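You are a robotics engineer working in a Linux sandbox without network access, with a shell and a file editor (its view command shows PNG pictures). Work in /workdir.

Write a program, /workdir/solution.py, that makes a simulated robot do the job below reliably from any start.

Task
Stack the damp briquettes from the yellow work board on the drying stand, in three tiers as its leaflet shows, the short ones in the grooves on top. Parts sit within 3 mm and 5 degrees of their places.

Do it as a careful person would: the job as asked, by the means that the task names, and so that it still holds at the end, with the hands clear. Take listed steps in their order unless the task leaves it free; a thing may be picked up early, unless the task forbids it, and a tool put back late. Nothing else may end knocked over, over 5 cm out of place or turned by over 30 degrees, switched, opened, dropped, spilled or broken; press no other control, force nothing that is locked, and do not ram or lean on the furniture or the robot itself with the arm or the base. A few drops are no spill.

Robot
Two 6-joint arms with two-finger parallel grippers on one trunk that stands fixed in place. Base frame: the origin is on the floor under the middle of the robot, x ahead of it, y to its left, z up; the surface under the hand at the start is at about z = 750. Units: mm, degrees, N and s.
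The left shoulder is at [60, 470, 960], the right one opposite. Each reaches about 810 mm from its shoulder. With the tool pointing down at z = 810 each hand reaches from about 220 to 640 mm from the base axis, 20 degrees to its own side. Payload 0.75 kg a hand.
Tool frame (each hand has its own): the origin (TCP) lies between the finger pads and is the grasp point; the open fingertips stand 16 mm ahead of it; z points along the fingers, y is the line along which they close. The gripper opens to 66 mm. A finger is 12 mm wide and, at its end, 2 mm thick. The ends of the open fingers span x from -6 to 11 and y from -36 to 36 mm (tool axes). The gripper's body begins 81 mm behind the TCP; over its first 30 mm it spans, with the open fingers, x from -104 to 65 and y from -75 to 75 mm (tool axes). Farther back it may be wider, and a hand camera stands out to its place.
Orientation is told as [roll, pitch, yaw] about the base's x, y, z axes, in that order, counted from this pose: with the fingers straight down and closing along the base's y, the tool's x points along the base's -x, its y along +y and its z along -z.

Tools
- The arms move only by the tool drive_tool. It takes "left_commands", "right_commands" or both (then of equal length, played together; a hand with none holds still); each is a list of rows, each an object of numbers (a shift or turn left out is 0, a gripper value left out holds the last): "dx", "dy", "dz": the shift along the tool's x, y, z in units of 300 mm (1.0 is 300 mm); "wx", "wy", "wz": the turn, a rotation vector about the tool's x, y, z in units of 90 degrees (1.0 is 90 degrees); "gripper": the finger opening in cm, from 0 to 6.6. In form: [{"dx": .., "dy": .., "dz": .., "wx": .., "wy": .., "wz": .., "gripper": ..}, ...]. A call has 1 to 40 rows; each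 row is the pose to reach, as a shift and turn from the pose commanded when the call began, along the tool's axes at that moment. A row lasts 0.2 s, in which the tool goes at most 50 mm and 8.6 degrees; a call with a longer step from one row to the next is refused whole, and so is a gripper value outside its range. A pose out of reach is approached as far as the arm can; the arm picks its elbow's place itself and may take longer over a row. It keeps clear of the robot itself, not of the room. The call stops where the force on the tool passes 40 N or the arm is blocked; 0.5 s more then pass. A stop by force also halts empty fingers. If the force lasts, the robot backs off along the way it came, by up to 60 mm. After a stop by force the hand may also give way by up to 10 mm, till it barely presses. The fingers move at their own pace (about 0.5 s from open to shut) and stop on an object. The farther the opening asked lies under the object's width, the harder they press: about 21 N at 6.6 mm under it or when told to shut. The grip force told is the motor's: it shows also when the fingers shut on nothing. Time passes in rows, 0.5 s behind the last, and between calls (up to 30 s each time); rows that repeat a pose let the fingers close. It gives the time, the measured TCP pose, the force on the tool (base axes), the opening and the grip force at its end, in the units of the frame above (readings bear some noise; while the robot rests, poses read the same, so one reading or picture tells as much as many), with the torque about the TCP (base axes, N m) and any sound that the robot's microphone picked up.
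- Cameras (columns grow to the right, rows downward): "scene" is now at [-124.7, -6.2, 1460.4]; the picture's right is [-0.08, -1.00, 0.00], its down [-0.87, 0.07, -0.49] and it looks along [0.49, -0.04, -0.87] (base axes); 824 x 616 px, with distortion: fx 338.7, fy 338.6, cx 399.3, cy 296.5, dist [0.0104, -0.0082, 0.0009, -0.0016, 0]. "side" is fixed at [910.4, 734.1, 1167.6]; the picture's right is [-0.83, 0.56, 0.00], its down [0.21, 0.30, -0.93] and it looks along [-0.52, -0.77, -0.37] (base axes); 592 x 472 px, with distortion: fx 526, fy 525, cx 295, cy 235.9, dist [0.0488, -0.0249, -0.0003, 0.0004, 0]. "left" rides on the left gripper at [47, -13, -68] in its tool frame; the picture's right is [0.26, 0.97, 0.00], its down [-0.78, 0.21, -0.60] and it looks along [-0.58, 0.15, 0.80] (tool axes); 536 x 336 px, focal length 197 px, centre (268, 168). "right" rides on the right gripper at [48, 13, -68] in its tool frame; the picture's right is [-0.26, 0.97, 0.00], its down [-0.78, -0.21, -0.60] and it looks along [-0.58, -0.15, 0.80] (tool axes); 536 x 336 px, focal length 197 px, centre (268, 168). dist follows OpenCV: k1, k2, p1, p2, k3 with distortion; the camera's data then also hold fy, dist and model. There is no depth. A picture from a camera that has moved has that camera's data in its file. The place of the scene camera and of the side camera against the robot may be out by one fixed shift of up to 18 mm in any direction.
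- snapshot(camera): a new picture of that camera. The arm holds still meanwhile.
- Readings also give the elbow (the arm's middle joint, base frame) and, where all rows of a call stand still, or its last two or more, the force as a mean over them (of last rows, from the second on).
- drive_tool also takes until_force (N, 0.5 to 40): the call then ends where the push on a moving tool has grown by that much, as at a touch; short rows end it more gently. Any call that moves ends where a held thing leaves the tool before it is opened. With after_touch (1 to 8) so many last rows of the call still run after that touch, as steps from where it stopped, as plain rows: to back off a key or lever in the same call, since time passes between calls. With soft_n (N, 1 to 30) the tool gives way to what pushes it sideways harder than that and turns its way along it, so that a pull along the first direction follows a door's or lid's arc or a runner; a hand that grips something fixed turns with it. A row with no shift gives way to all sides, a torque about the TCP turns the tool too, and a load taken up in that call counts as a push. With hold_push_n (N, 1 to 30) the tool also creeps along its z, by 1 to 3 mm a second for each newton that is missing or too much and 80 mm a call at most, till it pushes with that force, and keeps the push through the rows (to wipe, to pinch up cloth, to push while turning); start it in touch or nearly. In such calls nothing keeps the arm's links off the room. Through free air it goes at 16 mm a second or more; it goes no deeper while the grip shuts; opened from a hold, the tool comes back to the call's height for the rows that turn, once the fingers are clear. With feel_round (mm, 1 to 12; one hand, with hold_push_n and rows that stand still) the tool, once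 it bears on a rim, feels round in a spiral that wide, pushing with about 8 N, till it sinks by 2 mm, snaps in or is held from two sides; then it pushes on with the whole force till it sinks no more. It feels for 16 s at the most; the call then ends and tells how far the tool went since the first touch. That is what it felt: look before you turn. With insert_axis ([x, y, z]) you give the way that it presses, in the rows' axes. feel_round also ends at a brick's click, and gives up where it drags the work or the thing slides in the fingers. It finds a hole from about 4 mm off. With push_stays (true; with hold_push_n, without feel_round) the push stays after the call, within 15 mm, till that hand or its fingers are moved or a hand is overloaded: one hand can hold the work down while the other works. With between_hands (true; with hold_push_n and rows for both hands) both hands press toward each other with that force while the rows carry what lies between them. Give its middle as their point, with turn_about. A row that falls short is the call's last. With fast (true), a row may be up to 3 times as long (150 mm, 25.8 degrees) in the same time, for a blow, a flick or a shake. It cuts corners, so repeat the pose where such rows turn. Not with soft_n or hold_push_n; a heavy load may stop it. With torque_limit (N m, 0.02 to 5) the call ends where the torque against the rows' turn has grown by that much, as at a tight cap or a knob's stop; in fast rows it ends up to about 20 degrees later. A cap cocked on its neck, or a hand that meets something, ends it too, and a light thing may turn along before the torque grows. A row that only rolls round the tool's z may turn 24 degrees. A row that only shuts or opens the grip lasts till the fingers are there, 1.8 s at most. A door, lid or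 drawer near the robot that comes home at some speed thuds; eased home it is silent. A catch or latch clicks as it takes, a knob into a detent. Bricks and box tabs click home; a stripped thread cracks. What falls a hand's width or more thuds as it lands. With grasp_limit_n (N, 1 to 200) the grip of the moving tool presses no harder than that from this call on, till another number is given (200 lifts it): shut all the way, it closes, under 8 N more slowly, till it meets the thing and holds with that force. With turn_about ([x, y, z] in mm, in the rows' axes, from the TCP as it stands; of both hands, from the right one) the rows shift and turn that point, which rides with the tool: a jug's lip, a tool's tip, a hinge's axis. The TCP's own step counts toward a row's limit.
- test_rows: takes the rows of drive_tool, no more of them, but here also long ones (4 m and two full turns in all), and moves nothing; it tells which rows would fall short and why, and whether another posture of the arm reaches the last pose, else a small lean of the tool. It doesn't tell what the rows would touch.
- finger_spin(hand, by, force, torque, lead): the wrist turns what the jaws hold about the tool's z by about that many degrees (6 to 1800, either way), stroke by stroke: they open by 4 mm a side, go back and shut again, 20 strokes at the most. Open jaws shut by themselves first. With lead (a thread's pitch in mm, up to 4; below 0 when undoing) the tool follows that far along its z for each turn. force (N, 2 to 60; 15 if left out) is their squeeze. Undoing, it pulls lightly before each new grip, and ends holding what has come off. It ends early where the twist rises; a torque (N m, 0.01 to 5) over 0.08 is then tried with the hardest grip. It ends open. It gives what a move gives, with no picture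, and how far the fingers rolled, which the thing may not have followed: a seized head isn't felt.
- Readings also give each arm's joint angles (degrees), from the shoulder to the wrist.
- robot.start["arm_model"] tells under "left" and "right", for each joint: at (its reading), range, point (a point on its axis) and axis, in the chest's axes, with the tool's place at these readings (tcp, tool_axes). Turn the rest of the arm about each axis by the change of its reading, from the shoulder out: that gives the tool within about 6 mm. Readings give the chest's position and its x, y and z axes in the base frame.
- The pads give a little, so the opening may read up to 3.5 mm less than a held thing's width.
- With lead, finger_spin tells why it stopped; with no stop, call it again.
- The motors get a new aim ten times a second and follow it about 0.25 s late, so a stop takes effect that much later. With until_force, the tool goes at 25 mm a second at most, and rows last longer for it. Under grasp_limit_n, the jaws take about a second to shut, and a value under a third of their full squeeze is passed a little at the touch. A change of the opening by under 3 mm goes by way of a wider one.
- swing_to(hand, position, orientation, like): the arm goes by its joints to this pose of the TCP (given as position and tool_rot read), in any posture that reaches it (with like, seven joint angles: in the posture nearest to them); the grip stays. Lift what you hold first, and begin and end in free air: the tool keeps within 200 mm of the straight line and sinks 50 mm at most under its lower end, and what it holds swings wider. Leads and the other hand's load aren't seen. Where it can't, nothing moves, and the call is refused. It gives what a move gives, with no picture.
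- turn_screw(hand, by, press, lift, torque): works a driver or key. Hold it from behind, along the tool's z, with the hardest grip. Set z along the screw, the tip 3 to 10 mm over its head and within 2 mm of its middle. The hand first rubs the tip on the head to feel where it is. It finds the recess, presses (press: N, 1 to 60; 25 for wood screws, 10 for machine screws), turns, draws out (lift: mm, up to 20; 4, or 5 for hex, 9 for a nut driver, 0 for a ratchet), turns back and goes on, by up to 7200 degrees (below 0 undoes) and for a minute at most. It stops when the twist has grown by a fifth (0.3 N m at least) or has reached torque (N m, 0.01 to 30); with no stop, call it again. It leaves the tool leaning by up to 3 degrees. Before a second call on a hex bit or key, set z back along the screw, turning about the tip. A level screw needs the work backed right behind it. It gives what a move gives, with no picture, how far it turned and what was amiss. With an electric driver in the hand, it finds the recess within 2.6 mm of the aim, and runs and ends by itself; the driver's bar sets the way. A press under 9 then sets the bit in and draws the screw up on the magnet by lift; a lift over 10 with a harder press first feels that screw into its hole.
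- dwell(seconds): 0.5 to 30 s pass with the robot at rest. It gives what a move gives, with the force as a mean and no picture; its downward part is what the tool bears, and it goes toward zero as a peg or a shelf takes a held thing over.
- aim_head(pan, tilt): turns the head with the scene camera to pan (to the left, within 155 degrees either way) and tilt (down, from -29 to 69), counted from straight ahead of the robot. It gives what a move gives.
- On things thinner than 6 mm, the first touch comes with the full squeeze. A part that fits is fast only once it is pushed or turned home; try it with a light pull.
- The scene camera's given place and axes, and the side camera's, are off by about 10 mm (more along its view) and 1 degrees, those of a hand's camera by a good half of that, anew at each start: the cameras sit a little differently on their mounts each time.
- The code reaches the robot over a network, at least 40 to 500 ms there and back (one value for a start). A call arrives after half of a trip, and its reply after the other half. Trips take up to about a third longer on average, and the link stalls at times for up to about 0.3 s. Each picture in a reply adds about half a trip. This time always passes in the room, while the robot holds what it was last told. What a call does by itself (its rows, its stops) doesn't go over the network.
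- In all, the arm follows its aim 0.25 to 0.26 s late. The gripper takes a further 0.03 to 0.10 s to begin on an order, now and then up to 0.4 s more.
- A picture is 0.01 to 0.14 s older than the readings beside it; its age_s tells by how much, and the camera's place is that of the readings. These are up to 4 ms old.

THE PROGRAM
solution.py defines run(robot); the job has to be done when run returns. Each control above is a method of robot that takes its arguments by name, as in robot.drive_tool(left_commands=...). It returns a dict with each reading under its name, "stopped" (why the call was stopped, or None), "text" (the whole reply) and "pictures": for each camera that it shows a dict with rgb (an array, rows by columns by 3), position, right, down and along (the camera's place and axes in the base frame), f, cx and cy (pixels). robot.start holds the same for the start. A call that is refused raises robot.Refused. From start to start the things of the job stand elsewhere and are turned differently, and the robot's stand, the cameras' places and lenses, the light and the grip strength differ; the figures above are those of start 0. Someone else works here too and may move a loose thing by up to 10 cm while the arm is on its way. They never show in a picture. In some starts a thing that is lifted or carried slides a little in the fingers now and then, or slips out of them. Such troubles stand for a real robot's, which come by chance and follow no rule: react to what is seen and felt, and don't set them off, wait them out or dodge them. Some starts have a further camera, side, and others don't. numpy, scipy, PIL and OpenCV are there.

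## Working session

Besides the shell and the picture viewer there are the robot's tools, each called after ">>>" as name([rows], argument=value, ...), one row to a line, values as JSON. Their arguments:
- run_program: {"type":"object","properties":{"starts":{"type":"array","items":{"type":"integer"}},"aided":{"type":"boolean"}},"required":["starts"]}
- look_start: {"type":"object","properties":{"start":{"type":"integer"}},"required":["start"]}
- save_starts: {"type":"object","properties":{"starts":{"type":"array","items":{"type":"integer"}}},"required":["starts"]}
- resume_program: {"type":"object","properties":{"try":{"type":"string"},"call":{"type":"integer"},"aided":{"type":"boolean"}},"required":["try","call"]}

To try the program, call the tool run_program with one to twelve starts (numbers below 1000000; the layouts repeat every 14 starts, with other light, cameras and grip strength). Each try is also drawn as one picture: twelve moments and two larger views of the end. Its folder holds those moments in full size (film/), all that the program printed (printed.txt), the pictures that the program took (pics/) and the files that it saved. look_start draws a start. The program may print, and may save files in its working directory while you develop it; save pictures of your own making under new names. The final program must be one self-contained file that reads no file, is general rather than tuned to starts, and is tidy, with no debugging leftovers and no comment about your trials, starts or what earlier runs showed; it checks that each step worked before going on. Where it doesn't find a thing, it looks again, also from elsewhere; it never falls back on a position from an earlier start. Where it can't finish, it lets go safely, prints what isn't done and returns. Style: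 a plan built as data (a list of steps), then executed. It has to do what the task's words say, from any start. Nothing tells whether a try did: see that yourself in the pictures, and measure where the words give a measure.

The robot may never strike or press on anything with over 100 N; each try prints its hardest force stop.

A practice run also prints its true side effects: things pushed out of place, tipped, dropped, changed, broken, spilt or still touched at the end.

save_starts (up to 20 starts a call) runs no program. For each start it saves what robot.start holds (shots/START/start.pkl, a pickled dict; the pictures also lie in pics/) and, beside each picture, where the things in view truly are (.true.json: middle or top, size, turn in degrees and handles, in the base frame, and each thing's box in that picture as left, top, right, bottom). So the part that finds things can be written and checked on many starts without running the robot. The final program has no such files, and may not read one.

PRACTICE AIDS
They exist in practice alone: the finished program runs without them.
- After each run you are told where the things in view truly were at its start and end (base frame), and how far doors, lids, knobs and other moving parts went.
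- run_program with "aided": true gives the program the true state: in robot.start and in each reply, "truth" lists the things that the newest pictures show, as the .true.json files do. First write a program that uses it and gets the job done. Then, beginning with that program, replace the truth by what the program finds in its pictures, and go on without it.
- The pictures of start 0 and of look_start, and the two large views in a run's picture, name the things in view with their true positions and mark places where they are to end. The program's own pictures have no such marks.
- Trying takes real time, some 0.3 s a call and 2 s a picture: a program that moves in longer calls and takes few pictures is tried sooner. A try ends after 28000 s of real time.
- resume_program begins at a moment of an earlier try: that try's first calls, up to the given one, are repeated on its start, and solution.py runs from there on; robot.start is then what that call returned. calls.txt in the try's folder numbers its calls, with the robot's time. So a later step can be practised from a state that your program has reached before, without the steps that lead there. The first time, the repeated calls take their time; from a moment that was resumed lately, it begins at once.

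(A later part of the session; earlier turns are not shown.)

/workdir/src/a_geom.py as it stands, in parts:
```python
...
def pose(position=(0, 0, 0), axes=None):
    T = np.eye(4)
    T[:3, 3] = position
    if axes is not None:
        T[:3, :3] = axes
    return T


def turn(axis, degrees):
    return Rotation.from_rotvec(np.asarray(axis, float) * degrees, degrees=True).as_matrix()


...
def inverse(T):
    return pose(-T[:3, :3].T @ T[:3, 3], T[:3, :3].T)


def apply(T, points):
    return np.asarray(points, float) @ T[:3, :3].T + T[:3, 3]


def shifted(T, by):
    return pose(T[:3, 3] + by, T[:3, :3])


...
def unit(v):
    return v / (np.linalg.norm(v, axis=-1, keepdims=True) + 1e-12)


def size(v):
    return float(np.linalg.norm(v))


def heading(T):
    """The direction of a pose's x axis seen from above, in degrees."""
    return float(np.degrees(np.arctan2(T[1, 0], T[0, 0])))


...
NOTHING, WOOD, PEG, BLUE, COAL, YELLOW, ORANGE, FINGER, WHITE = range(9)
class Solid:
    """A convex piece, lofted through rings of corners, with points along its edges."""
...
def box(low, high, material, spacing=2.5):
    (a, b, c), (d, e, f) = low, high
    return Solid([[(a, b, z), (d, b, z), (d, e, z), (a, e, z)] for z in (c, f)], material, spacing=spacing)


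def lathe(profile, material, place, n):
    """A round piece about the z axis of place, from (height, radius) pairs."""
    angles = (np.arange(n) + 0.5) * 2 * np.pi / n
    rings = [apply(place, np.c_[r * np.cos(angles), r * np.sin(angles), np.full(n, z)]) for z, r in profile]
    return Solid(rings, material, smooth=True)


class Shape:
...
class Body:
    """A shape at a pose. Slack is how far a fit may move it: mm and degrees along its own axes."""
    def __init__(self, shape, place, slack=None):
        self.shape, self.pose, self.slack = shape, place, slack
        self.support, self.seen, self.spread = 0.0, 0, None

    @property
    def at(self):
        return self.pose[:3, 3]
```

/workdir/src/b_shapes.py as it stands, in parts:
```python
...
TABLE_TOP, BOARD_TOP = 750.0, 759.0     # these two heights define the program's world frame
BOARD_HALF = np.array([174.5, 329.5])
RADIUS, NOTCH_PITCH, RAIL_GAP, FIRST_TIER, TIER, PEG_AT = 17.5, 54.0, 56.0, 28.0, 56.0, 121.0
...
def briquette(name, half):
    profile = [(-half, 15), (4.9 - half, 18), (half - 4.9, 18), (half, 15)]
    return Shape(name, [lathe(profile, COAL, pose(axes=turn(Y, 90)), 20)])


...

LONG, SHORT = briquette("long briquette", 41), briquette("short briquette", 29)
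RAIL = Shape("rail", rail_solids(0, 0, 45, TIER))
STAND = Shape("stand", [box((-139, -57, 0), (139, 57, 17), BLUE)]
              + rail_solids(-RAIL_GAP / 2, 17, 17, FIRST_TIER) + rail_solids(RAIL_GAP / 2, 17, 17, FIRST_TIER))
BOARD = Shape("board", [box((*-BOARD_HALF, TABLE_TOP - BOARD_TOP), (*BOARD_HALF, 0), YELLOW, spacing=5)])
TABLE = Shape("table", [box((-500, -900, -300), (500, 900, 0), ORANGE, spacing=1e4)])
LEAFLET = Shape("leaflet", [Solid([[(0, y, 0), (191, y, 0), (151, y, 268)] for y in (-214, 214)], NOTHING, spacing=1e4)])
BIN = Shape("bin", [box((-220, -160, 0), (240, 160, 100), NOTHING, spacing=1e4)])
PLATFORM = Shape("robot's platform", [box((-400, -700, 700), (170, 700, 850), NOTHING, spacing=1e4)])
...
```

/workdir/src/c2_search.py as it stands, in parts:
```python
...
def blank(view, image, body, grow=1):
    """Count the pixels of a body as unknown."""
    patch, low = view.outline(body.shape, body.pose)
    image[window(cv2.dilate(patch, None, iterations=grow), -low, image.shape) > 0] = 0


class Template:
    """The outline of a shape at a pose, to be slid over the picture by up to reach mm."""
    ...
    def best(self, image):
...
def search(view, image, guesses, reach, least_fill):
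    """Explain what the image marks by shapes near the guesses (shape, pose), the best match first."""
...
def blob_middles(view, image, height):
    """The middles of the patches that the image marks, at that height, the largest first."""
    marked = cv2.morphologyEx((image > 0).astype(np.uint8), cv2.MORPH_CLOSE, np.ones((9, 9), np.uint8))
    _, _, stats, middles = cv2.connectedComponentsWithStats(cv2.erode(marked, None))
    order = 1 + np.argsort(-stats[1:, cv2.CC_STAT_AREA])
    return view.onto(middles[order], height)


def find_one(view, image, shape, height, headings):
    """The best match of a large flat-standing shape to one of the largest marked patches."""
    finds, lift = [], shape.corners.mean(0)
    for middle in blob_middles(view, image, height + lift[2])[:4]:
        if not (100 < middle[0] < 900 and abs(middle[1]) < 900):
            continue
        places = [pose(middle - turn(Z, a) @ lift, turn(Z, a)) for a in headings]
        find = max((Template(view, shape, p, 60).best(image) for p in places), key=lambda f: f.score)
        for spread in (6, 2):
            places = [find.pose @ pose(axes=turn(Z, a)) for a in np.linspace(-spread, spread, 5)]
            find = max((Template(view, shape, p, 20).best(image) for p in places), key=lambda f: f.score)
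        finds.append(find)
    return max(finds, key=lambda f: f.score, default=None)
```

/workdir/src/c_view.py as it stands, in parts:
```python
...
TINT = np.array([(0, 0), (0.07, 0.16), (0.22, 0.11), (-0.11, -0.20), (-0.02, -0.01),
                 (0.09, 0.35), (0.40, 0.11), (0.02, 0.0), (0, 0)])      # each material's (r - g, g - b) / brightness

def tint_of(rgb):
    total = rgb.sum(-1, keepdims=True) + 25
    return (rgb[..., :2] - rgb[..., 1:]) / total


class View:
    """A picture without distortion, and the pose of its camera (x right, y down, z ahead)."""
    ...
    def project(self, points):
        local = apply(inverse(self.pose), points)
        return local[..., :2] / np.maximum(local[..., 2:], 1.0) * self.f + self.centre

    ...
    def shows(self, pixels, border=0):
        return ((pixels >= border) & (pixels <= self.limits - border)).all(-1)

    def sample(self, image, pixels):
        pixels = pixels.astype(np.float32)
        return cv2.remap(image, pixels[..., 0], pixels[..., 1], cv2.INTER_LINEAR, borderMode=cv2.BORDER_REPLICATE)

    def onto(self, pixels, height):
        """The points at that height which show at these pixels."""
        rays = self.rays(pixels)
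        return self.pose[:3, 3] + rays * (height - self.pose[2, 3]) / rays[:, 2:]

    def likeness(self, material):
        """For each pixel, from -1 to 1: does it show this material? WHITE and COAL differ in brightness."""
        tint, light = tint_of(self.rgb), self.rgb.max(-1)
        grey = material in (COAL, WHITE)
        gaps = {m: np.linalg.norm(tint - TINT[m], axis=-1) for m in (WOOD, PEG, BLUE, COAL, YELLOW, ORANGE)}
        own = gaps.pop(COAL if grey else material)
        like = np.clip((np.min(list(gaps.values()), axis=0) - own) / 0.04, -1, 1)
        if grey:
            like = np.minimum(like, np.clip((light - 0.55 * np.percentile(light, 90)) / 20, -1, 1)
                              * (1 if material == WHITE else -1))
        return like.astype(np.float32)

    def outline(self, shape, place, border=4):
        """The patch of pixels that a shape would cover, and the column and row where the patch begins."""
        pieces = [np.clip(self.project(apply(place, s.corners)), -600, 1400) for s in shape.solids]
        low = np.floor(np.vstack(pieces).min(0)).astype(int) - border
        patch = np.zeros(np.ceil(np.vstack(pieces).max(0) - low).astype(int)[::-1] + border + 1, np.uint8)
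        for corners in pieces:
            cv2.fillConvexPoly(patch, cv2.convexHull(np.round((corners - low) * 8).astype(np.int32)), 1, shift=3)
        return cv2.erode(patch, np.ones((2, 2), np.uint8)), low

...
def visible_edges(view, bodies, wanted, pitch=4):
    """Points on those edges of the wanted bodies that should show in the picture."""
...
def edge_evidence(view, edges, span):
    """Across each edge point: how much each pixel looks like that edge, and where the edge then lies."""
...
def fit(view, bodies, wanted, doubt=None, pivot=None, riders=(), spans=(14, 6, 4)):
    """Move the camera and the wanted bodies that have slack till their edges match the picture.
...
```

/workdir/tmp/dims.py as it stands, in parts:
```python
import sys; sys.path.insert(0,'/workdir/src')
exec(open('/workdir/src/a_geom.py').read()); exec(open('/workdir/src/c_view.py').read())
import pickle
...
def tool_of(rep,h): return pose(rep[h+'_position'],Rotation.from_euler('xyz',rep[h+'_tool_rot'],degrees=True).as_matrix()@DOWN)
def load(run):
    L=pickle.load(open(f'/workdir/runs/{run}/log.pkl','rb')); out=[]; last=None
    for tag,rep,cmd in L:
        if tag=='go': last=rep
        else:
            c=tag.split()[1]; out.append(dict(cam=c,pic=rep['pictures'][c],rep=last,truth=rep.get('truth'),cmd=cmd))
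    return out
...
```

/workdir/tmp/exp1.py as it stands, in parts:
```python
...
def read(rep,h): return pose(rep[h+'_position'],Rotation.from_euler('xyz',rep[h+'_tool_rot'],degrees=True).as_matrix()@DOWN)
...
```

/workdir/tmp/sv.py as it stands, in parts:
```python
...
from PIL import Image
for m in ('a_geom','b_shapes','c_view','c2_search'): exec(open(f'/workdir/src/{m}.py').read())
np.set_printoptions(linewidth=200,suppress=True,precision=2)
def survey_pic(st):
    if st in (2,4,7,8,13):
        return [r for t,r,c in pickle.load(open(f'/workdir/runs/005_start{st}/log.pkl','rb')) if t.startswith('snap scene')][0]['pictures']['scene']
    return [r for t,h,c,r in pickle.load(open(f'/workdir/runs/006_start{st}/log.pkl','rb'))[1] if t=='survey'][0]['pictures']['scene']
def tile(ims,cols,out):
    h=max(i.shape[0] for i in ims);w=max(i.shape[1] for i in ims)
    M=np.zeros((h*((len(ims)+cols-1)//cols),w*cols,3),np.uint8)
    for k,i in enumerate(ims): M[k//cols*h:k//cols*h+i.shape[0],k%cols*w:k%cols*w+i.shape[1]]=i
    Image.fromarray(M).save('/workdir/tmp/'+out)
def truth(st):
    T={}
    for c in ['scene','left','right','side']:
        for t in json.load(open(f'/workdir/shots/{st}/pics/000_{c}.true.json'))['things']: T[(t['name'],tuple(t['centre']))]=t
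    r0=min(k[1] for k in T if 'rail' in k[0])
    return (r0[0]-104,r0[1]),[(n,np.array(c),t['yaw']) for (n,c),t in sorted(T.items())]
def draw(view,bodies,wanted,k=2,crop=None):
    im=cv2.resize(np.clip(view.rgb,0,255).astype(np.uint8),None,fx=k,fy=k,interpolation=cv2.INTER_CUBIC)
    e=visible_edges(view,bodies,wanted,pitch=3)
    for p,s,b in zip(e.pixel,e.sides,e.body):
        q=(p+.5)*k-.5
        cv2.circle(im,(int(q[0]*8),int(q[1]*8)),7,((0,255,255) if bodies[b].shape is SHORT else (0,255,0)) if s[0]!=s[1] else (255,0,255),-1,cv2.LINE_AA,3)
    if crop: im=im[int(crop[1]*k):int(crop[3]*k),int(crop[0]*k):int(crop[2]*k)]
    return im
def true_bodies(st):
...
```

View /workdir/tmp/m1.png

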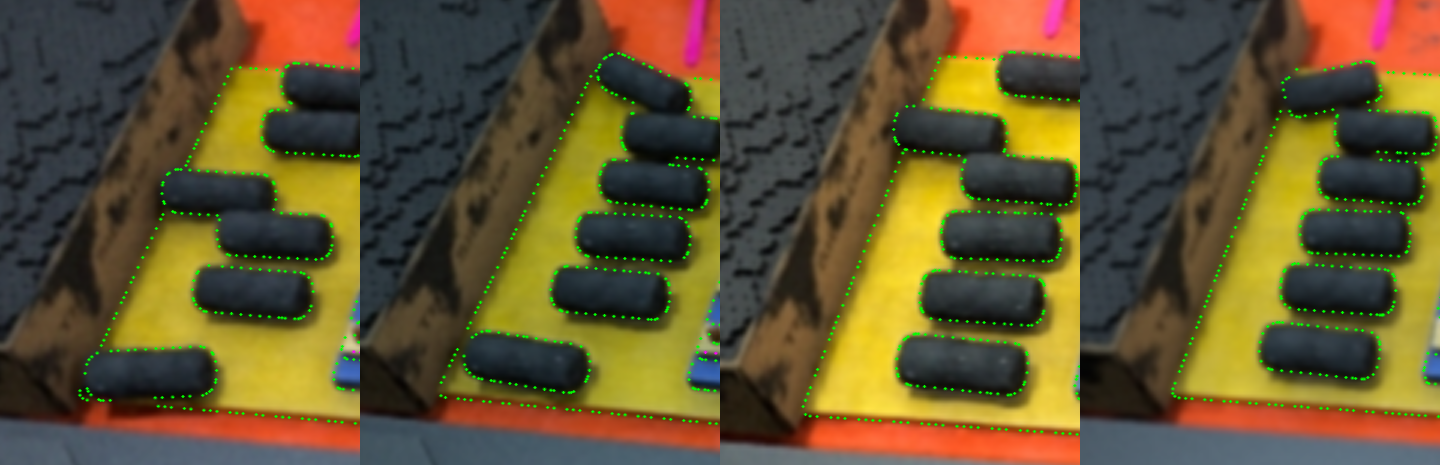

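```bash
cd /workdir && python - <<'E'
s=open('src/c_view.py').read()
a=s.index('TINT = '); b=s.index('def tint_of')
s=s[:a]+'''TINT = np.array([(0, 0), (0.05, 0.13), (0.19, 0.12), (-0.11, -0.20), (-0.02, -0.01),    # each material's
                 (0.07, 0.28), (0.40, 0.11), (0.02, 0.0)])                              # (r - g, g - b) / brightness


'''+s[b:]
open('src/c_view.py','w').write(s)
s=open('src/b_shapes.py').read()
a=s.index('LEAFLET = '); b=s.index('BIN = ')
s=s[:a]+'''LEAFLET = Shape("leaflet", [box((0, -214, 0), (191, 214, 4), NOTHING, spacing=1e4),
                            Solid([[(0, y, 0), (25, y, 0), (158, y, 268), (151, y, 268)] for y in (-214, 214)],
                                  NOTHING, spacing=1e4)])
'''+s[b:]
s=s.replace('briquette("short briquette", 29)','briquette("short briquette", 28)')
open('src/b_shapes.py','w').write(s)
s=open('src/c2_search.py').read()
s=s.replace('''def find_one(view, image, shape, height, headings):
    """The best match of a large flat-standing shape to one of the largest marked patches."""
    finds, lift = [], shape.corners.mean(0)
    for middle in blob_middles(view, image, height + lift[2])[:4]:
        if not (100 < middle[0] < 900 and abs(middle[1]) < 900):
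            continue
''','''def find_one(view, image, shape, height, headings, near, within):
    """The best match of a large flat-standing shape to one of the largest marked patches near a point."""
    finds, lift = [], shape.corners.mean(0)
    for middle in [m for m in blob_middles(view, image, height + lift[2]) if size(m[:2] - near[:2]) < within][:3]:
''')
open('src/c2_search.py','w').write(s)
E
cat > src/e_world.py <<'E'


# ---------------------------------------------------------------- what lies where

COUNTS = {LONG: 12, SHORT: 3, RAIL: 4}
ON_FEET = np.eye(4)
ON_SIDE = pose((0, -35, 13), turn(X, -90))       # a rail that lies on its side, in the frame of its footprint
FLAT = np.array([5, 5, 0.01, 0.01, 0.01, 3])     # slack of a thing that can only slide about
SEARCHED_MARGIN = 190                            # parts are looked for up to this far off the board


class Trouble(Exception):
    """A step did not work out."""


def upright(body):
    """Whether a part rests the way it is to be stacked."""
    return body.pose[2, 2] > 0.9 if body.shape is RAIL else abs(body.pose[2, 0]) < 0.5


class World:
    """The fixtures and the parts, as far as they have been seen."""

    def __init__(self, view):
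        yellow, orange = view.likeness(YELLOW), view.likeness(ORANGE)
        board = find_one(view, np.maximum(yellow, 0) - np.maximum(orange, 0), BOARD, BOARD_TOP,
                         range(-90, 90, 10), near=np.array([450, 0]), within=400)
        if board is None or board.fill < 0.15:
            raise Trouble("the work board is not in view")
        self.board, self.table = Body(BOARD, board.pose), Body(TABLE, shifted(board.pose, (TABLE_TOP - BOARD_TOP) * Z))
        self.platform, self.parts = Body(PLATFORM, pose()), []
        self.stand = Body(STAND, self.find_stand(view))
        self.clutter = []
        self.level(view, (24, 10, 5), 2.5)
        self.clutter = self.find_clutter(view)
        self.survey(view)
        self.level(view, (5, 4), 1)

    @property
    def bodies(self):
        return [self.stand, self.board, self.table, self.platform] + self.clutter + self.parts

    def loose(self, shape=None):
        return [p for p in self.parts if p.place is None and shape in (None, p.shape)]

    def missing(self, shape):
        return COUNTS[shape] - sum(p.shape is shape for p in self.parts)

    def find_stand(self, view):
        image = np.maximum(view.likeness(BLUE), 0) - np.maximum(view.likeness(YELLOW), 0)
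        stand = find_one(view, image, STAND, BOARD_TOP, range(-180, 0, 10), near=self.board.at, within=250)
        if stand is None or stand.fill < 0.1:
            raise Trouble("the drying stand is not in view")
        return stand.pose

    def level(self, view, spans, scale):
        """Set the camera's height and tilt by the board and what stands on it."""
        self.board.slack = self.stand.slack = FLAT * scale
        self.give_slack(self.parts)
        fit(view, self.bodies, [self.stand, self.board] + self.parts, np.diag([0, 0, 6, 0.6, 0.6, 0]) ** 2 * scale ** 2,
            pose(self.board.at), spans=spans)
        self.board.slack = self.stand.slack = None
        self.table.pose = shifted(self.board.pose, (TABLE_TOP - BOARD_TOP) * Z)

    def find_clutter(self, view):
        """The leaflet, and a bin at each end of the board where there is no bare table."""
        clutter, orange = [], view.likeness(ORANGE)
        for side in (-1, 1):
            strip = apply(self.board.pose, [(x, side * (BOARD_HALF[1] + y), -9) for x in range(-150, 151, 30)
                                            for y in (40, 70, 100)])
            if (view.sample(orange, view.project(strip)[None]) > 0).mean() < 0.1:
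                clutter.append(Body(BIN, self.table.pose @ pose((0, side * (BOARD_HALF[1] + 160), 0))))
        white = view.likeness(WHITE)
        white[:] = np.maximum(white, 0) - np.maximum(orange, 0) * 2
        leaflet = find_one(view, white, LEAFLET, TABLE_TOP, range(-60, 61, 10), near=self.board.at, within=900)
        return clutter + ([Body(LEAFLET, leaflet.pose)] if leaflet is not None and leaflet.fill > 0.4 else [])

    def over_board(self, points, margin=0.0):
        return (np.abs(apply(inverse(self.board.pose), points)[..., :2]) < BOARD_HALF + margin).all(-1)

    def resting(self, shape, spot, angle, stance=ON_FEET):
        """The pose of a part that rests on the board or the table."""
        height = BOARD_TOP if self.over_board(np.r_[spot[:2], 0]) else TABLE_TOP
        return pose((*spot[:2], height + (0 if shape is RAIL else RADIUS)), turn(Z, angle)) @ stance

    def give_slack(self, parts):
        """Loose parts may slide; at the board's edge they may also lean."""
        for part in parts:
            over = self.over_board(apply(part.pose, part.shape.hull.corners), -4) | ~self.over_board(
                apply(part.pose, part.shape.hull.corners), 8)
            edge = not over.all() or len(set(self.over_board(apply(part.pose, part.shape.hull.corners)))) > 1
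            rise, lean = (3, 3) if edge else (0.4, 0.4)
            if part.shape is not RAIL:
                part.slack = np.array([4, 4, rise, 0.01, lean, 4])
            elif upright(part):
                part.slack = np.array([4, 4, rise, lean, lean / 3, 2])
            else:
                part.slack = np.array([4, rise, 4, lean * 2, 2, lean / 3])

    def spots(self, view, image, height, pitch):
        """Points of a grid over the work area round which the image marks something."""
        far = BOARD_HALF + SEARCHED_MARGIN
        grid = np.mgrid[-far[0]:far[0]:pitch, -far[1]:far[1]:pitch].reshape(2, -1).T
        grid = apply(self.board.pose, np.c_[grid, np.full(len(grid), height)])
        around = np.mgrid[-3:4, -3:4, 0:1].reshape(3, -1).T * pitch / 6
        pixels = view.project(grid[:, None] + around)
        solid = cv2.erode((image > 0).astype(np.float32), None)
        return grid[(view.sample(solid, pixels) * view.shows(pixels)).sum(1) > 2]

    def unexplained(self, view, material, others):
        image = view.likeness(material)
        for body in others:
            if body.shape not in (BOARD, TABLE):
                blank(view, image, body)
        return image

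    def adopt(self, view, finds, others, least_support):
        """Fit new finds to the picture's edges, and keep the best ones that there is room for."""
        new = [Body(f.shape, f.pose) for f in finds]
        for part in new:
            for _ in range(2):
                middle = apply(part.pose, part.shape.hull.corners.mean(0))
                level = self.resting(part.shape, middle, 0)[2, 3] - self.resting(part.shape, part.guess, 0)[2, 3]
        return new

    def survey(self, view):
        pass
E
cd tmp && sed -i "s/'c2_search')/'c2_search','e_world')/" sv.py && export OMP_NUM_THREADS=1 OPENBLAS_NUM_THREADS=1 && cat > t2.py <<'E'
from sv import *
P=pickle.load(open('surveys.pkl','rb')); ims=[]
for st in range(14):
    t=time.time(); v=View(P[st]); w=World(v)
    (sx,sy),T=truth(st); TB=true_bodies(st); to_true=TB[0].pose@inverse(w.stand.pose)
    print(st,*['%s %s %.0f s%.2f|'%(b.shape.name,(apply(to_true,b.at)[:2]-(sx,sy)).round(),heading(to_true@b.pose),b.support) for b in [w.stand,w.board]+w.clutter],'%.1fs'%(time.time()-t))
    t=time.time()
    im=w.unexplained(v,WOOD,w.bodies); sp=w.spots(v,im,45,80)
    for name,stance,angs in(('feet',ON_FEET,range(-90,90,6)),('side',ON_SIDE,range(-180,180,6))):
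        if name=='side' and st not in(0,13): continue
        F=search(v,im.copy(),[(RAIL,w.resting(RAIL,s,a,stance)) for s in sp for a in angs],45,.3)
        N=[Body(RAIL,f.pose) for f in F]; w.give_slack(N); fit(v,w.bodies+N,N,spans=(10,5,4))
        print('   ',name,len(sp),'%.1fs'%(time.time()-t),*['%s %.0f sc%.0f f%.2f c%.2f s%.2f|'%(apply(to_true,b.at).round(),heading(to_true@b.pose),f.score,f.fill,f.crowd,b.support) for b,f in zip(N,F)])
E
python t2.py
```

```text
0 stand [0. 0.] -90 s0.96| board [98. -2.] -0 s0.82| bin [ 98. 488.] -0 s0.00| leaflet [ 110. -615.] 14 s0.00| 1.9s
    feet 20 2.8s [424. 109. 759.] -90 sc7987 f0.64 c-0.78 s0.76| [572. 114. 749.] -88 sc8146 f0.47 c-0.90 s0.88| [472. 109. 759.] -90 sc6622 f0.46 c-0.72 s0.85|
    side 20 8.0s [562. 115. 762.] -89 sc8510 f0.50 c-0.80 s0.75| [406. 112. 772.] -89 sc7753 f0.58 c-0.63 s0.82| [457. 116. 772.] -89 sc6913 f0.49 c-0.60 s0.84|
1 stand [0. 0.] -90 s0.86| board [99. -2.] -0 s0.87| bin [100. 488.] -0 s0.00| leaflet [  92. -629.] 21 s0.00| 1.8s
    feet 16 2.2s [630. 112. 749.] -90 sc7071 f0.47 c-0.72 s0.96| [474. 109. 759.] -90 sc6475 f0.42 c-0.86 s0.81| [571. 110. 759.] -90 sc5178 f0.36 c-0.56 s0.72|
2 stand [0. 0.] -90 s0.84| board [98. -3.] -0 s0.85| bin [ 99. 486.] -0 s0.00| leaflet [  98. -609.] 17 s0.00| 1.6s
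    feet 18 2.1s [579.  59. 750.] -90 sc6984 f0.49 c-0.71 s0.87| [424.  59. 759.] -90 sc6043 f0.36 c-0.91 s0.78| [520.  59. 759.] -90 sc4759 f0.36 c-0.49 s0.61|
3 stand [0. 0.] -90 s0.87| board [98. -3.] -0 s0.88| bin [ 98. 486.] 0 s0.00| leaflet [ 116. -608.] 12 s0.00| 1.4s
    feet 15 1.8s [424. 158. 759.] -90 sc8317 f0.71 c-0.75 s0.86| [520. 159. 759.] -90 sc7946 f0.73 c-0.49 s0.67| [596. 176. 749.] -85 sc7334 f0.47 c-0.73 s0.96| [472. 160. 759.] -90 sc5487 f0.37 c-0.63 s0.79|
4 stand [0. 0.] -90 s0.82| board [99.  0.] 0 s0.81| bin [ 99. 490.] 0 s0.00| leaflet [ 106. -609.] 17 s0.00| 1.5s
    feet 27 3.1s [524.  59. 759.] -90 sc7552 f0.51 c-0.80 s0.77| [679.  60. 750.] -90 sc6897 f0.40 c-0.65 s0.92| [573.  60. 759.] -90 sc6319 f0.47 c-0.53 s0.76|
5 stand [0. 0.] -90 s0.86| board [98. -1.] -0 s0.89| bin [ 99. 489.] -0 s0.00| leaflet [ 106. -598.] 19 s0.00| 1.9s
    feet 18 2.0s [580.  60. 749.] -90 sc7344 f0.56 c-0.64 s0.77| [424.  59. 759.] -90 sc6427 f0.42 c-0.85 s0.78| [472.  59. 759.] -90 sc5398 f0.36 c-0.64 s0.85|
6 stand [-0. -0.] -90 s0.86| board [98. -2.] 0 s0.78| bin [ 97. 487.] 0 s0.00| leaflet [  95. -624.] 22 s0.00| 1.6s
    feet 19 2.4s [424.  60. 759.] -90 sc8036 f0.69 c-0.74 s0.77| [633. -90. 750.] -90 sc7864 f0.37 c-0.93 s0.76| [535.  48. 759.] 84 sc7447 f0.59 c-0.63 s0.87| [472.  61. 759.] -90 sc6763 f0.54 c-0.64 s0.79|
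7 stand [0. 0.] -90 s0.84| board [98. -4.] -0 s0.93| bin [ 99. 486.] -0 s0.00| leaflet [  93. -620.] 18 s0.00| 1.6s
    feet 18 2.1s [579. 111. 750.] -90 sc7782 f0.72 c-0.47 s0.81| [424. 109. 759.] -90 sc7084 f0.58 c-0.78 s0.82| [520. 110. 759.] -90 sc5965 f0.53 c-0.45 s0.71| [472. 109. 759.] -90 sc5192 f0.38 c-0.63 s0.82|
8 stand [0. 0.] -90 s0.88| board [98. -2.] -0 s0.91| bin [ 99. 487.] -0 s0.00| leaflet [ 101. -609.] 18 s0.00| 1.6s
    feet 16 2.1s [616.  -1. 750.] -89 sc6790 f0.39 c-0.86 s0.90| [520.  61. 759.] -90 sc6302 f0.53 c-0.58 s0.65| [424.  59. 759.] -90 sc6011 f0.43 c-0.86 s0.81|
9 stand [0. 0.] -90 s0.90| board [99. -1.] -0 s0.84| bin [100. 488.] -0 s0.00| leaflet [ 107. -609.] 21 s0.00| 2.0s
    feet 17 2.2s [579.  10. 750.] -90 sc7004 f0.61 c-0.53 s0.89| [424.   9. 759.] -90 sc6441 f0.51 c-0.80 s0.82| [520.   9. 759.] -90 sc5797 f0.51 c-0.49 s0.72| [472.   9. 759.] -90 sc4556 f0.31 c-0.63 s0.78|
10 stand [-0.  0.] -90 s0.87| board [99. -1.] -0 s0.94| bin [100. 488.] -0 s0.00| leaflet [ 105. -605.] 17 s0.00| 2.0s
    feet 20 3.0s [580. 111. 749.] -90 sc6699 f0.48 c-0.65 s0.88| [424. 110. 759.] -90 sc6368 f0.42 c-0.86 s0.80| [521. 110. 759.] -90 sc4895 f0.37 c-0.49 s0.60|
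11 stand [0. 0.] -90 s0.86| board [98. -3.] 0 s0.91| bin [ 98. 487.] 0 s0.00| leaflet [ 105. -603.] 19 s0.00| 2.0s
    feet 15 2.2s [579. 163. 749.] -89 sc8901 f0.74 c-0.60 s0.91| [424. 159. 759.] -90 sc7868 f0.64 c-0.76 s0.82| [472. 159. 759.] -90 sc6529 f0.53 c-0.56 s0.83| [524. 164. 759.] -88 sc5163 f0.33 c-0.56 s0.63|
12 stand [-0.  0.] -90 s0.89| board [98. -3.] 0 s0.79| bin [ 98. 487.] 0 s0.00| leaflet [  96. -621.] 20 s0.00| 1.9s
    feet 9 1.3s [524.  60. 759.] -90 sc7178 f0.67 c-0.45 s0.64| [602.  18. 759.] -89 sc5547 f0.50 c-0.32 s0.83| [571.  61. 759.] -90 sc4807 f0.45 c-0.25 s0.52|
13 stand [0. 0.] -90 s0.92| board [98. -2.] -0 s0.90| bin [ 98. 487.] -0 s0.00| leaflet [ 105. -601.] 19 s0.00| 1.2s
    feet 16 1.7s [623.  78. 750.] 84 sc9527 f0.68 c-0.79 s0.58| [424.  59. 759.] -90 sc8062 f0.67 c-0.78 s0.79| [521.  60. 759.] -90 sc7726 f0.72 c-0.48 s0.78| [472.  60. 759.] -90 sc5393 f0.36 c-0.61 s0.75|
    side 16 4.8s [613.  80. 763.] -96 sc10672 f0.78 c-0.75 s0.77| [513.  62. 772.] -90 sc8550 f0.79 c-0.42 s0.76| [407.  62. 772.] -90 sc8088 f0.60 c-0.66 s0.80| [458.  66. 772.] -90 sc5641 f0.37 c-0.54 s0.84|
```

```bash
cd /workdir && python - <<'E'
s=open('src/e_world.py').read()
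a=s.index('    def resting(')
s=s[:a]+'''    def resting(self, shape, spot, angle, stance=ON_FEET):
        """The pose of a part that rests on the board, on the table or across the board's edge."""
        along = np.array([-PEG_AT, PEG_AT]) if shape is RAIL else np.linspace(-1, 1, 9) * shape.corners[:, 0].max()
        level = pose((*spot[:2], 0), turn(Z, angle))
        ground = np.where(self.over_board(apply(level, np.outer(along, X))), BOARD_TOP, TABLE_TOP)
        slopes = np.linspace(-0.25, 0.25, 51)
        heights = (ground - np.outer(slopes, along)).max(1) + np.abs(slopes)
        k = heights.argmin()
        lean = pose((0, 0, heights[k] + (0 if shape is RAIL else RADIUS)), turn(Y, -np.degrees(slopes[k])))
        return level @ lean @ stance

    def give_slack(self, parts):
        """Loose parts may slide; at the board's edge they may also lean."""
        for part in parts:
            corners = apply(part.pose, part.shape.hull.corners)
            at_edge = self.over_board(corners, 6).any() and not self.over_board(corners).all()
            rise, lean = (2.5, 4) if at_edge else (0.4, 0.4)
            if part.shape is not RAIL:
                part.slack = np.array([4, 4, rise, 0.01, lean, 4])
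            elif upright(part):
                part.slack = np.array([4, 4, rise, lean, lean / 4, 2])
            else:
                part.slack = np.array([4, rise, 4, lean + 2, 2, lean / 4])

    def unexplained(self, view, material, others):
        """Where the picture shows this material, other than on things that are known."""
        image = view.likeness(material)
        for body in others:
            if body.shape not in (BOARD, TABLE):
                blank(view, image, body)
        return image

    def spots(self, view, image, height, pitch):
        """Points of a grid over the work area round which the image marks something."""
        far = BOARD_HALF + SEARCHED_MARGIN
        grid = np.mgrid[-far[0]:far[0]:pitch, -far[1]:far[1]:pitch].reshape(2, -1).T
        grid = apply(self.board.pose, np.c_[grid, np.full(len(grid), height)])
        pixels = view.project(grid[:, None] + np.mgrid[-4:5, -4:5, 0:1].reshape(3, -1).T * pitch / 8)
        solid = cv2.erode((image > 0).astype(np.float32), None)
        return grid[(view.sample(solid, pixels) * view.shows(pixels)).sum(1) > 2]

    def settled(self, view, find, stance):
        """A found part, moved along the line of sight to where it can rest."""
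        middle = find.shape.corners.mean(0)
        pixel = view.project(apply(find.pose, middle))[None]
        above = apply(stance, middle)[2] + (0 if find.shape is RAIL else RADIUS)
        spot = view.onto(pixel, BOARD_TOP + above)[0]
        if not self.over_board(spot):
            spot = view.onto(pixel, TABLE_TOP + above)[0]
        spot -= turn(Z, heading(find.pose)) @ apply(stance, middle)
        return Body(find.shape, self.resting(find.shape, spot, heading(find.pose), stance))

    def discover(self, view, shapes, material, headings, stance=ON_FEET, covers=()):
        """Add the parts of these shapes that the picture shows and that are not yet known."""
        others = self.bodies + list(covers)
        image = self.unexplained(view, material, others)
        guesses = [(shape, self.resting(shape, spot, angle, stance))
                   for spot in self.spots(view, image, RADIUS if material == COAL else 45, 70)
                   for shape in shapes for angle in headings]
        finds = search(view, image, guesses, 40, 0.5 if material == COAL else 0.2)
        new = [self.settled(view, find, stance) for find in finds]
        if new:
            self.give_slack(new)
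            fit(view, others + new, new, spans=(10, 5, 4))
        for part, find in zip(new, finds):
            part.find = find
            if part.support > 0.5 and part.seen > 8 and (part.shape is not RAIL or shows_pegs(view, part) == upright(part)):
                self.parts.append(part)
            else:
                REJ.append(part)

    def survey(self, view, covers=()):
        """Follow the loose parts, forget those that are gone, and add those that are new."""
        loose = self.loose()
        if loose:
            self.give_slack(loose)
            fit(view, self.bodies + list(covers), loose, spans=(6, 4))
            self.parts = [p for p in self.parts if p not in loose or p.support > 0.45 or p.seen < 8]
        if self.missing(RAIL) > 0:
            self.discover(view, [RAIL], WOOD, range(-90, 90, 6), covers=covers)
        if self.missing(RAIL) > 0:
            self.discover(view, [RAIL], WOOD, range(-180, 180, 6), ON_SIDE, covers)
        self.discover(view, [LONG, SHORT], COAL, range(-90, 90, 12), covers=covers)


REJ = []


def shows_pegs(view, rail):
    """Whether there is a dark spot in the middle of both leg tops, as on a rail that stands."""
    probes = [[(end * PEG_AT + x, y, z) for x, y, z in ((0, 0, TIER + 6), (-9.5, 0, TIER), (9.5, 0, TIER))] for end in (-1, 1)]
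    light = view.sample(view.rgb, view.project(apply(rail.pose, probes)))[..., 1]
    rail.pegs = light[:, 0] / light[:, 1:].min(1)
    return bool(upright(rail) and (light[:, 0] < 0.8 * light[:, 1:].min(1)).all())
'''
s=s.replace('''        self.place, self''','XX')
open('src/e_world.py','w').write(s)
s=open('src/a_geom.py').read()
s=s.replace("        self.support, self.seen, self.spread = 0.0, 0, None\n","        self.support, self.seen, self.spread = 0.0, 0, None\n        self.place = None     # for a stacked part, its place on the stand\n")
open('src/a_geom.py','w').write(s)
s=open('src/b_shapes.py').read()
s=s.replace("BOARD_HALF = np.array([174.5, 329.5])","BOARD_HALF = np.array([174.5, 329.5])")
open('src/b_shapes.py','w').write(s)
E
cd tmp && export OMP_NUM_THREADS=1 OPENBLAS_NUM_THREADS=1 && cat > t2.py <<'E'
import sys
from sv import *
import sv
P=pickle.load(open('surveys.pkl','rb')); ims=[]
for st in map(int,sys.argv[1:]):
    REJ.clear(); t=time.time(); v=View(P[st]); w=World(v); t=time.time()-t
    TB=true_bodies(st); to_true=TB[0].pose@inverse(w.stand.pose)
    s='%d %.0fs n=%s '%(st,t,[sum(p.shape is k for p in w.parts) for k in(LONG,SHORT,RAIL)]); used=set(); E=[]
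    for b in TB[3:]:
        c=[(size(apply(to_true,p.at)-b.at),i) for i,p in enumerate(w.parts) if p.shape is b.shape]; d,i=min(c)
        if d>7: s+=' MISS %s%s(%.0f)'%(b.shape.name[:4],b.at.round(),d)
        if d<20: used.add(i); E.append(d)
    s+=' err %.1f/%.1f minsup %.2f minfill %.2f'%(np.mean(E),np.max(E),min(w.parts[i].support for i in used),min(w.parts[i].find.fill for i in used))
    for i,p in enumerate(w.parts):
        if i not in used: s+='\n    %s %s %.0f s%.2f f%.2f c%.2f'%(p.shape.name[:5],apply(to_true,p.at).round(),heading(to_true@p.pose),p.support,p.find.fill,p.find.crowd) if p.shape is not SHORT else ' | S%s %.0f s%.2f'%(apply(to_true,p.at).round(),heading(to_true@p.pose),p.support)
    s+=' pegs %s'%np.round([max(p.pegs) for p in w.parts if p.shape is RAIL],2)
    for p in REJ: s+='\n    rej %s %s s%.2f n%d f%.2f c%.2f %s'%(p.shape.name[:5],apply(to_true,p.at).round(),p.support,p.seen,p.find.fill,p.find.crowd,getattr(p,'pegs',''))
    print(s)
    ims.append(draw(v,w.bodies,w.parts,k=1.5,crop=(200,160,680,410)))
tile(ims[:4],2,'m1.png')
E
python t2.py 0 1 2 3 4 5 6 > o1.txt & python t2.py 7 8 9 10 11 12 13 > o2.txt; wait; cat o1.txt o2.txt
```

```text
0 11s n=[10, 2, 3]  MISS long[ 386. -111.  776.](57) MISS long[554. 329. 776.](53) MISS rail[641. -24. 750.](159) err 2.3/4.4 minsup 0.77 minfill 0.46 | S[554. 320. 776.] 80 s0.80 | S[ 386. -101.  776.] -89 s0.88 pegs [0.51 0.4  0.43]
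1 8s n=[12, 0, 4]  MISS long[ 712. -149.  768.](7) err 2.4/7.4 minsup 0.79 minfill 0.20 pegs [0.36 0.36 0.37 0.36]
2 8s n=[7, 5, 3]  MISS long[ 442. -161.  776.](57) MISS long[486. 346. 776.](76) MISS long[ 522. -128.  776.](141) MISS long[554. 279. 776.](109) MISS long[ 652. -209.  768.](271) MISS rail[470.  59. 759.](46) err 2.3/4.1 minsup 0.67 minfill 0.36 | S[ 668. -212.  768.] 5 s0.80 | S[ 521. -135.  776.] 54 s0.69 | S[557. 294. 776.] 78 s0.89 | S[ 443. -151.  776.] -90 s0.76 | S[489. 341. 776.] 79 s0.75 pegs [0.42 0.37 0.43]
3 8s n=[11, 1, 4]  MISS long[424. 438. 776.](69) MISS long[665. -75. 768.](9) MISS rail[580. 175. 759.](9) err 3.4/9.3 minsup 0.71 minfill 0.39 | S[424. 428. 777.] -89 s0.68 pegs [0.36 0.54 0.42 0.45]
4 9s n=[7, 4, 4]  MISS long[346. 293. 776.](142) MISS long[430. 279. 776.](57) MISS long[598. 279. 776.](8) MISS long[ 654. -161.  776.](95) MISS long[654. 279. 776.](48) MISS long[ 739. -181.  768.](182) err 2.3/7.6 minsup 0.64 minfill 0.19 | S[ 659. -152.  776.] -79 s0.89 | S[431. 271. 776.] -90 s0.74 | S[344. 288. 777.] 79 s0.74 | S[653. 290. 777.] 78 s0.86 pegs [0.39 0.37 0.41 0.4 ]
    rej long  [192. -80. 768.] s0.00 n14 f0.71 c-0.16 
    rej long  [ 205. -356.  768.] s0.30 n23 f0.56 c-0.06 
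    rej short [ 193. -409.  768.] s0.06 n18 f0.75 c-0.01 
    rej long  [191.   6. 767.] s0.00 n14 f0.74 c-0.18 
    rej long  [ 194. -168.  768.] s0.00 n22 f0.62 c-0.12 
    rej long  [192.  92. 768.] s0.00 n16 f0.52 c-0.25 
    rej short [ 193. -293.  768.] s0.06 n17 f0.57 c0.01 
    rej short [ 214. -249.  768.] s0.29 n24 f0.61 c-0.04 
5 6s n=[10, 2, 4]  MISS long[ 521. -158.  776.](78) MISS long[554. 279. 776.](53) err 2.4/6.6 minsup 0.68 minfill 0.22 | S[ 528. -163.  776.] -30 s0.70 | S[801. 574. 767.] -41 s0.50 pegs [0.38 0.35 0.41 0.41]
    rej short [560. 277. 776.] s0.50 n20 f0.64 c-0.49 
6 6s n=[11, 2, 4]  MISS long[546. 339. 776.](73) err 2.7/5.1 minsup 0.75 minfill 0.37 | S[791. 576. 767.] -30 s0.73 | S[550. 334. 776.] -54 s0.78 pegs [0.44 0.48 0.45 0.49]
7 9s n=[9, 4, 4]  MISS long[513. 341. 776.](71) MISS long[610. 213. 768.](204) MISS long[ 622. -166.  772.](15) MISS long[629. -65. 768.](108) err 3.4/15.1 minsup 0.76 minfill 0.37 | S[ 288. -332.  767.] -28 s1.00 | S[793. 625. 767.] -29 s0.61 | S[512. 355. 776.] -77 s0.86 | S[635. -80. 767.] -67 s0.79 pegs [0.38 0.41 0.51 0.43]
8 8s n=[10, 3, 4]  MISS long[511. 276. 776.](102) MISS long[579. 191. 776.](210) err 2.2/4.4 minsup 0.60 minfill 0.19 | S[522. 269. 776.] -43 s0.84 | S[793. 577. 767.] -30 s0.67 | S[606. 189. 772.] -6 s0.94 pegs [0.42 0.47 0.39 0.44]
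9 7s n=[11, 2, 4]  MISS long[615. -14. 768.](217) err 2.4/6.9 minsup 0.69 minfill 0.31 | S[ 257. -343.  767.] 5 s0.78 | S[795. 525. 767.] -42 s0.59 pegs [0.37 0.4  0.39 0.38]
10 7s n=[9, 3, 4]  MISS long[ 498. -111.  776.](54) MISS long[552. 349. 776.](65) MISS long[ 670. -163.  768.](232) err 2.4/5.2 minsup 0.61 minfill 0.23 | S[560. 361. 776.] 65 s0.85 | S[ 674. -171.  767.] 54 s0.67 | S[ 501. -122.  776.] -90 s0.77 pegs [0.4  0.33 0.36 0.31]
11 7s n=[12, 2, 4]  MISS long[556. 424. 776.](7) MISS long[679. -72. 768.](9) err 3.1/8.6 minsup 0.66 minfill 0.34 | S[ 253. -221.  768.] 80 s1.00 | S[ 319. -125.  776.] 19 s0.88 pegs [0.4  0.36 0.39 0.54]
12 7s n=[11, 1, 4]  MISS long[604. 279. 776.](52) MISS long[ 692. -159.  768.](142) err 3.1/4.8 minsup 0.60 minfill 0.28 | S[ 701. -151.  767.] 55 s0.74
    long  [194. 578. 767.] 79 s0.58 f0.60 c-0.02 pegs [0.59 0.44 0.45 0.72]
    rej short [603. 278. 777.] s0.50 n20 f0.77 c-0.30 
13 9s n=[12, 1, 4]  MISS long[ 621. -174.  772.](15) MISS rail[517.  59. 759.](8) MISS rail[602.  80. 763.](9) err 3.9/14.6 minsup 0.78 minfill 0.37 | S[794. 575. 768.] -18 s0.72 pegs [0.46 0.64 0.49 0.99]
    rej rail [622.  77. 750.] s0.56 n94 f0.68 c-0.78 [0.83 0.96]
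```

```bash
cd /workdir && python - <<'E'
s=open('src/c_view.py').read()
a=s.index('    def likeness'); b=s.index('    def outline')
s=s[:a]+'''    def likeness(self, material):
        """For each pixel, from -1 to 1: does it show this material? WHITE and COAL differ in brightness."""
        tint, light = tint_of(self.rgb), self.rgb.max(-1) / np.percentile(self.rgb.max(-1), 90)
        rivals = {BLUE, YELLOW, ORANGE} if material == COAL else {BLUE, YELLOW, ORANGE, WOOD, COAL}
        own = COAL if material == WHITE else material
        gaps = [np.linalg.norm(tint - TINT[m], axis=-1) for m in [own] + list(rivals - {own})]
        like = np.clip((np.min(gaps[1:], axis=0) - gaps[0]) / 0.04 + (material == COAL) * 0.8, -1, 1)
        if own == COAL:
            like = np.minimum(like, np.clip((light - 0.5) * (12 if material == WHITE else -12), -1, 1))
        return like.astype(np.float32)

'''+s[b:]
open('src/c_view.py','w').write(s)
E
cd tmp && export OMP_NUM_THREADS=1 OPENBLAS_NUM_THREADS=1 && python - <<'E'
from sv import *
P=pickle.load(open('surveys.pkl','rb')); C=pickle.load(open('scene_poses.pkl','rb')); ims=[]
for st in (2,4,0,13):
    v=View(P[st]); v.pose=C[st]; B=true_bodies(st)
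    c=v.project(B[1].at).astype(int)
    v.rgb=np.dstack([v.likeness(WOOD),v.likeness(COAL),v.likeness(COAL)])*90+90
    ims.append(draw(v,B,B[3:],k=2,crop=(c[0]-170,c[1]-95,c[0]+190,c[1]+95)))
tile(ims,2,'m1.png')
E
```

```text
(no output)
```

View /workdir/tmp/m1.png

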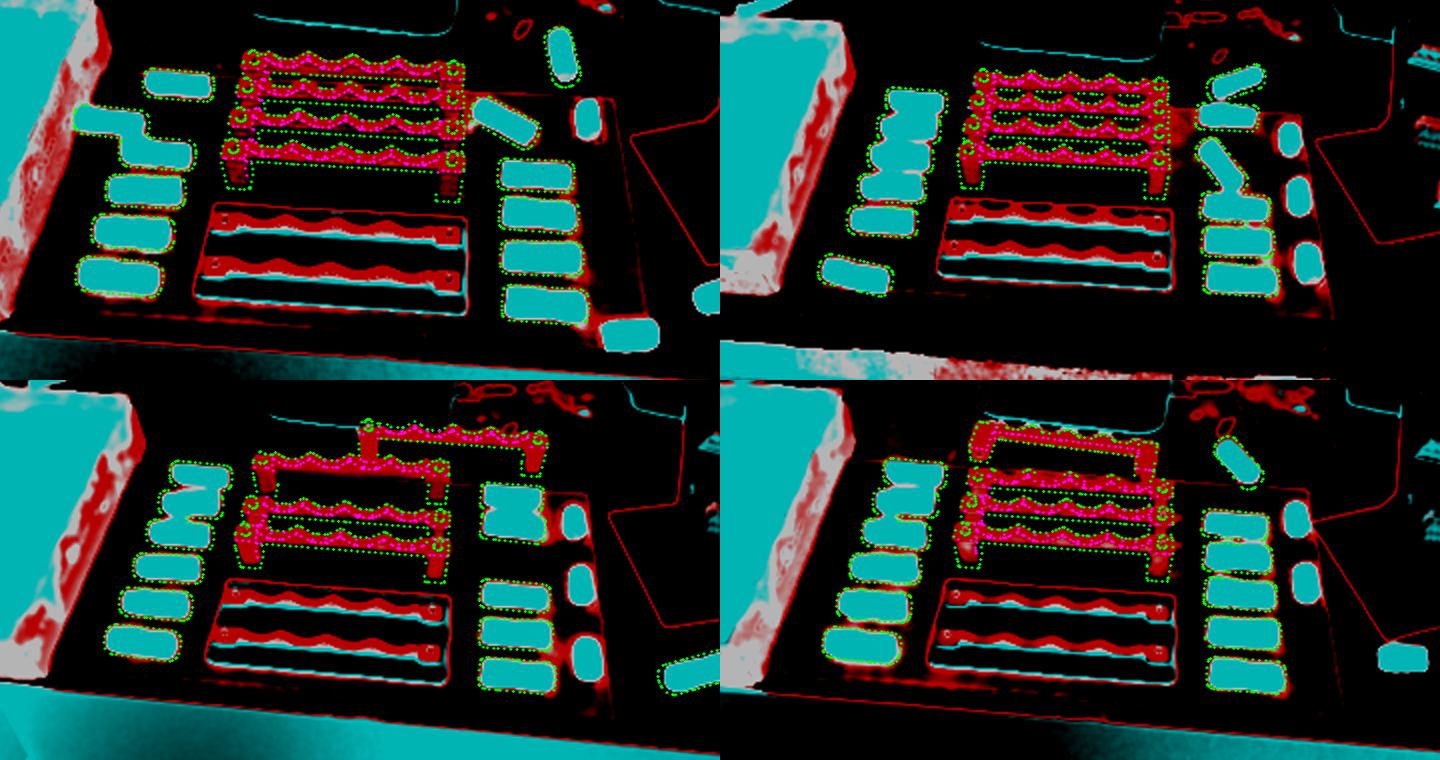

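```bash
cd /workdir/tmp && export OMP_NUM_THREADS=1 OPENBLAS_NUM_THREADS=1 && cat > t5.py <<'E'
import dims
from sv import *
from scipy.optimize import least_squares
poses=pickle.load(open('poses.pkl','rb')); k=0; ims=[]
def mk(half,r,c,r2): return Shape('s',[lathe([(-half,r2),(c-half,r),(half-c,r),(half,r2)],COAL,pose(axes=turn(Y,90)),20)])
for st in (2,4,7,8,13):
    S=dims.load(f'005_start{st}'); V=[]
    for s in S:
        v=View(s['pic']); v.pose=poses[k]; k+=1; V.append(v)
    B=true_bodies(st); v=V[0]
    im=v.likeness(COAL)
    for b in B[3:]+[B[0]]: blank(v,im,b)
    (sx,sy),_=truth(st)
    spots=v.onto(np.array([p for p in cv2.connectedComponentsWithStats(cv2.erode((im>0).astype(np.uint8),None,iterations=2))[3]]),776)
    for p in spots:
        if not(200<p[0]<640 and -420<p[1]-sy<-180): continue
        z=776.5 if p[1]-sy>-329 else 767.5
        f=max((Template(v,SHORT,pose((p[0],p[1],z),turn(Z,a)),15).best(im) for a in range(0,180,8)),key=lambda f:f.score)
        x=np.r_[f.pose[:3,3],heading(f.pose),0,28,17.5,4.9,15]
        use=[(s,u) for s,u in zip(S[7:],V[7:]) if u.shows(u.project(x[:3]),30) and size(u.pose[:3,3]-x[:3])<330]
        if len(use)<3: continue
        def body(x): return Body(mk(*x[5:]),pose(x[:3],turn(Z,x[3])@turn(Y,x[4])))
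        for span in (12,8,5,4,4):
            b=body(x); obs=[]
            for s,u in use:
                T=dims.tool_of(s['rep'],'right'); F=[Body(FINGERS[e],u.pose@inverse(View(s['pic']).pose)@T@pose((0,e*s['rep']['right_gripper_width']/2,0))) for e in(-1,1)]
                e=visible_edges(u,B+F+[b],[b])
                if len(e.body)<5: continue
                stg,ex=edge_evidence(u,e,span); pk=(stg**2*np.exp(-np.arange(-span,span+1)**2/(2*span**2))).argmax(1); i=np.arange(len(pk)); g=stg[i,pk]>.4
                obs.append((u,e.row[g],(e.pixel+e.across*ex[i,pk][:,None])[g],e.across[g],b.shape.edges[e.row[g],:3].copy()))
            x0=x.copy()
            def res(x):
                R=[]; Tm=pose(x[:3],turn(Z,x[3])@turn(Y,x[4]))
                for u,row,px,ac,loc in obs:
                    a=np.abs(loc[:,0]); t=np.clip((a-(x0[5]-x0[7]))/x0[7],0,1); rr=x[6]*(1-t)+x[8]*t
                    q=np.c_[np.sign(loc[:,0])*np.where(t>0,x[5]-x[7]+t*x[7],a*(x[5]-x[7])/(x0[5]-x0[7])),unit(loc[:,1:])*rr[:,None]*.994]
                    R.append(((u.project(apply(Tm,q))-px)*ac).sum(1))
                return np.r_[np.concatenate(R),(x[7]-4.9)/1,(x[6]-x[8]-3)/1]
            r=least_squares(res,x,loss='cauchy'); x=r.x
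        print(st,len(use),x.round(1),np.median(np.abs(r.fun)).round(2))
        if len(ims)<8:
            s,u=min(use,key=lambda a:size(a[1].pose[:3,3]-x[:3])); c=u.project(x[:3]); b=body(x)
            ims.append(draw(u,B+[b],[b],k=2,crop=(max(0,c[0]-60),max(0,c[1]-60),c[0]+60,c[1]+60)))
tile(ims,4,'m1.png')
E
python t5.py
```

```text
Traceback (most recent call last):
  File "/workdir/tmp/t5.py", line 44, in <module>
    tile(ims,4,'m1.png')
    ~~~~^^^^^^^^^^^^^^^^
  File "/workdir/tmp/sv.py", line 10, in tile
    h=max(i.shape[0] for i in ims);w=max(i.shape[1] for i in ims)
ValueError: max() iterable argument is empty
```

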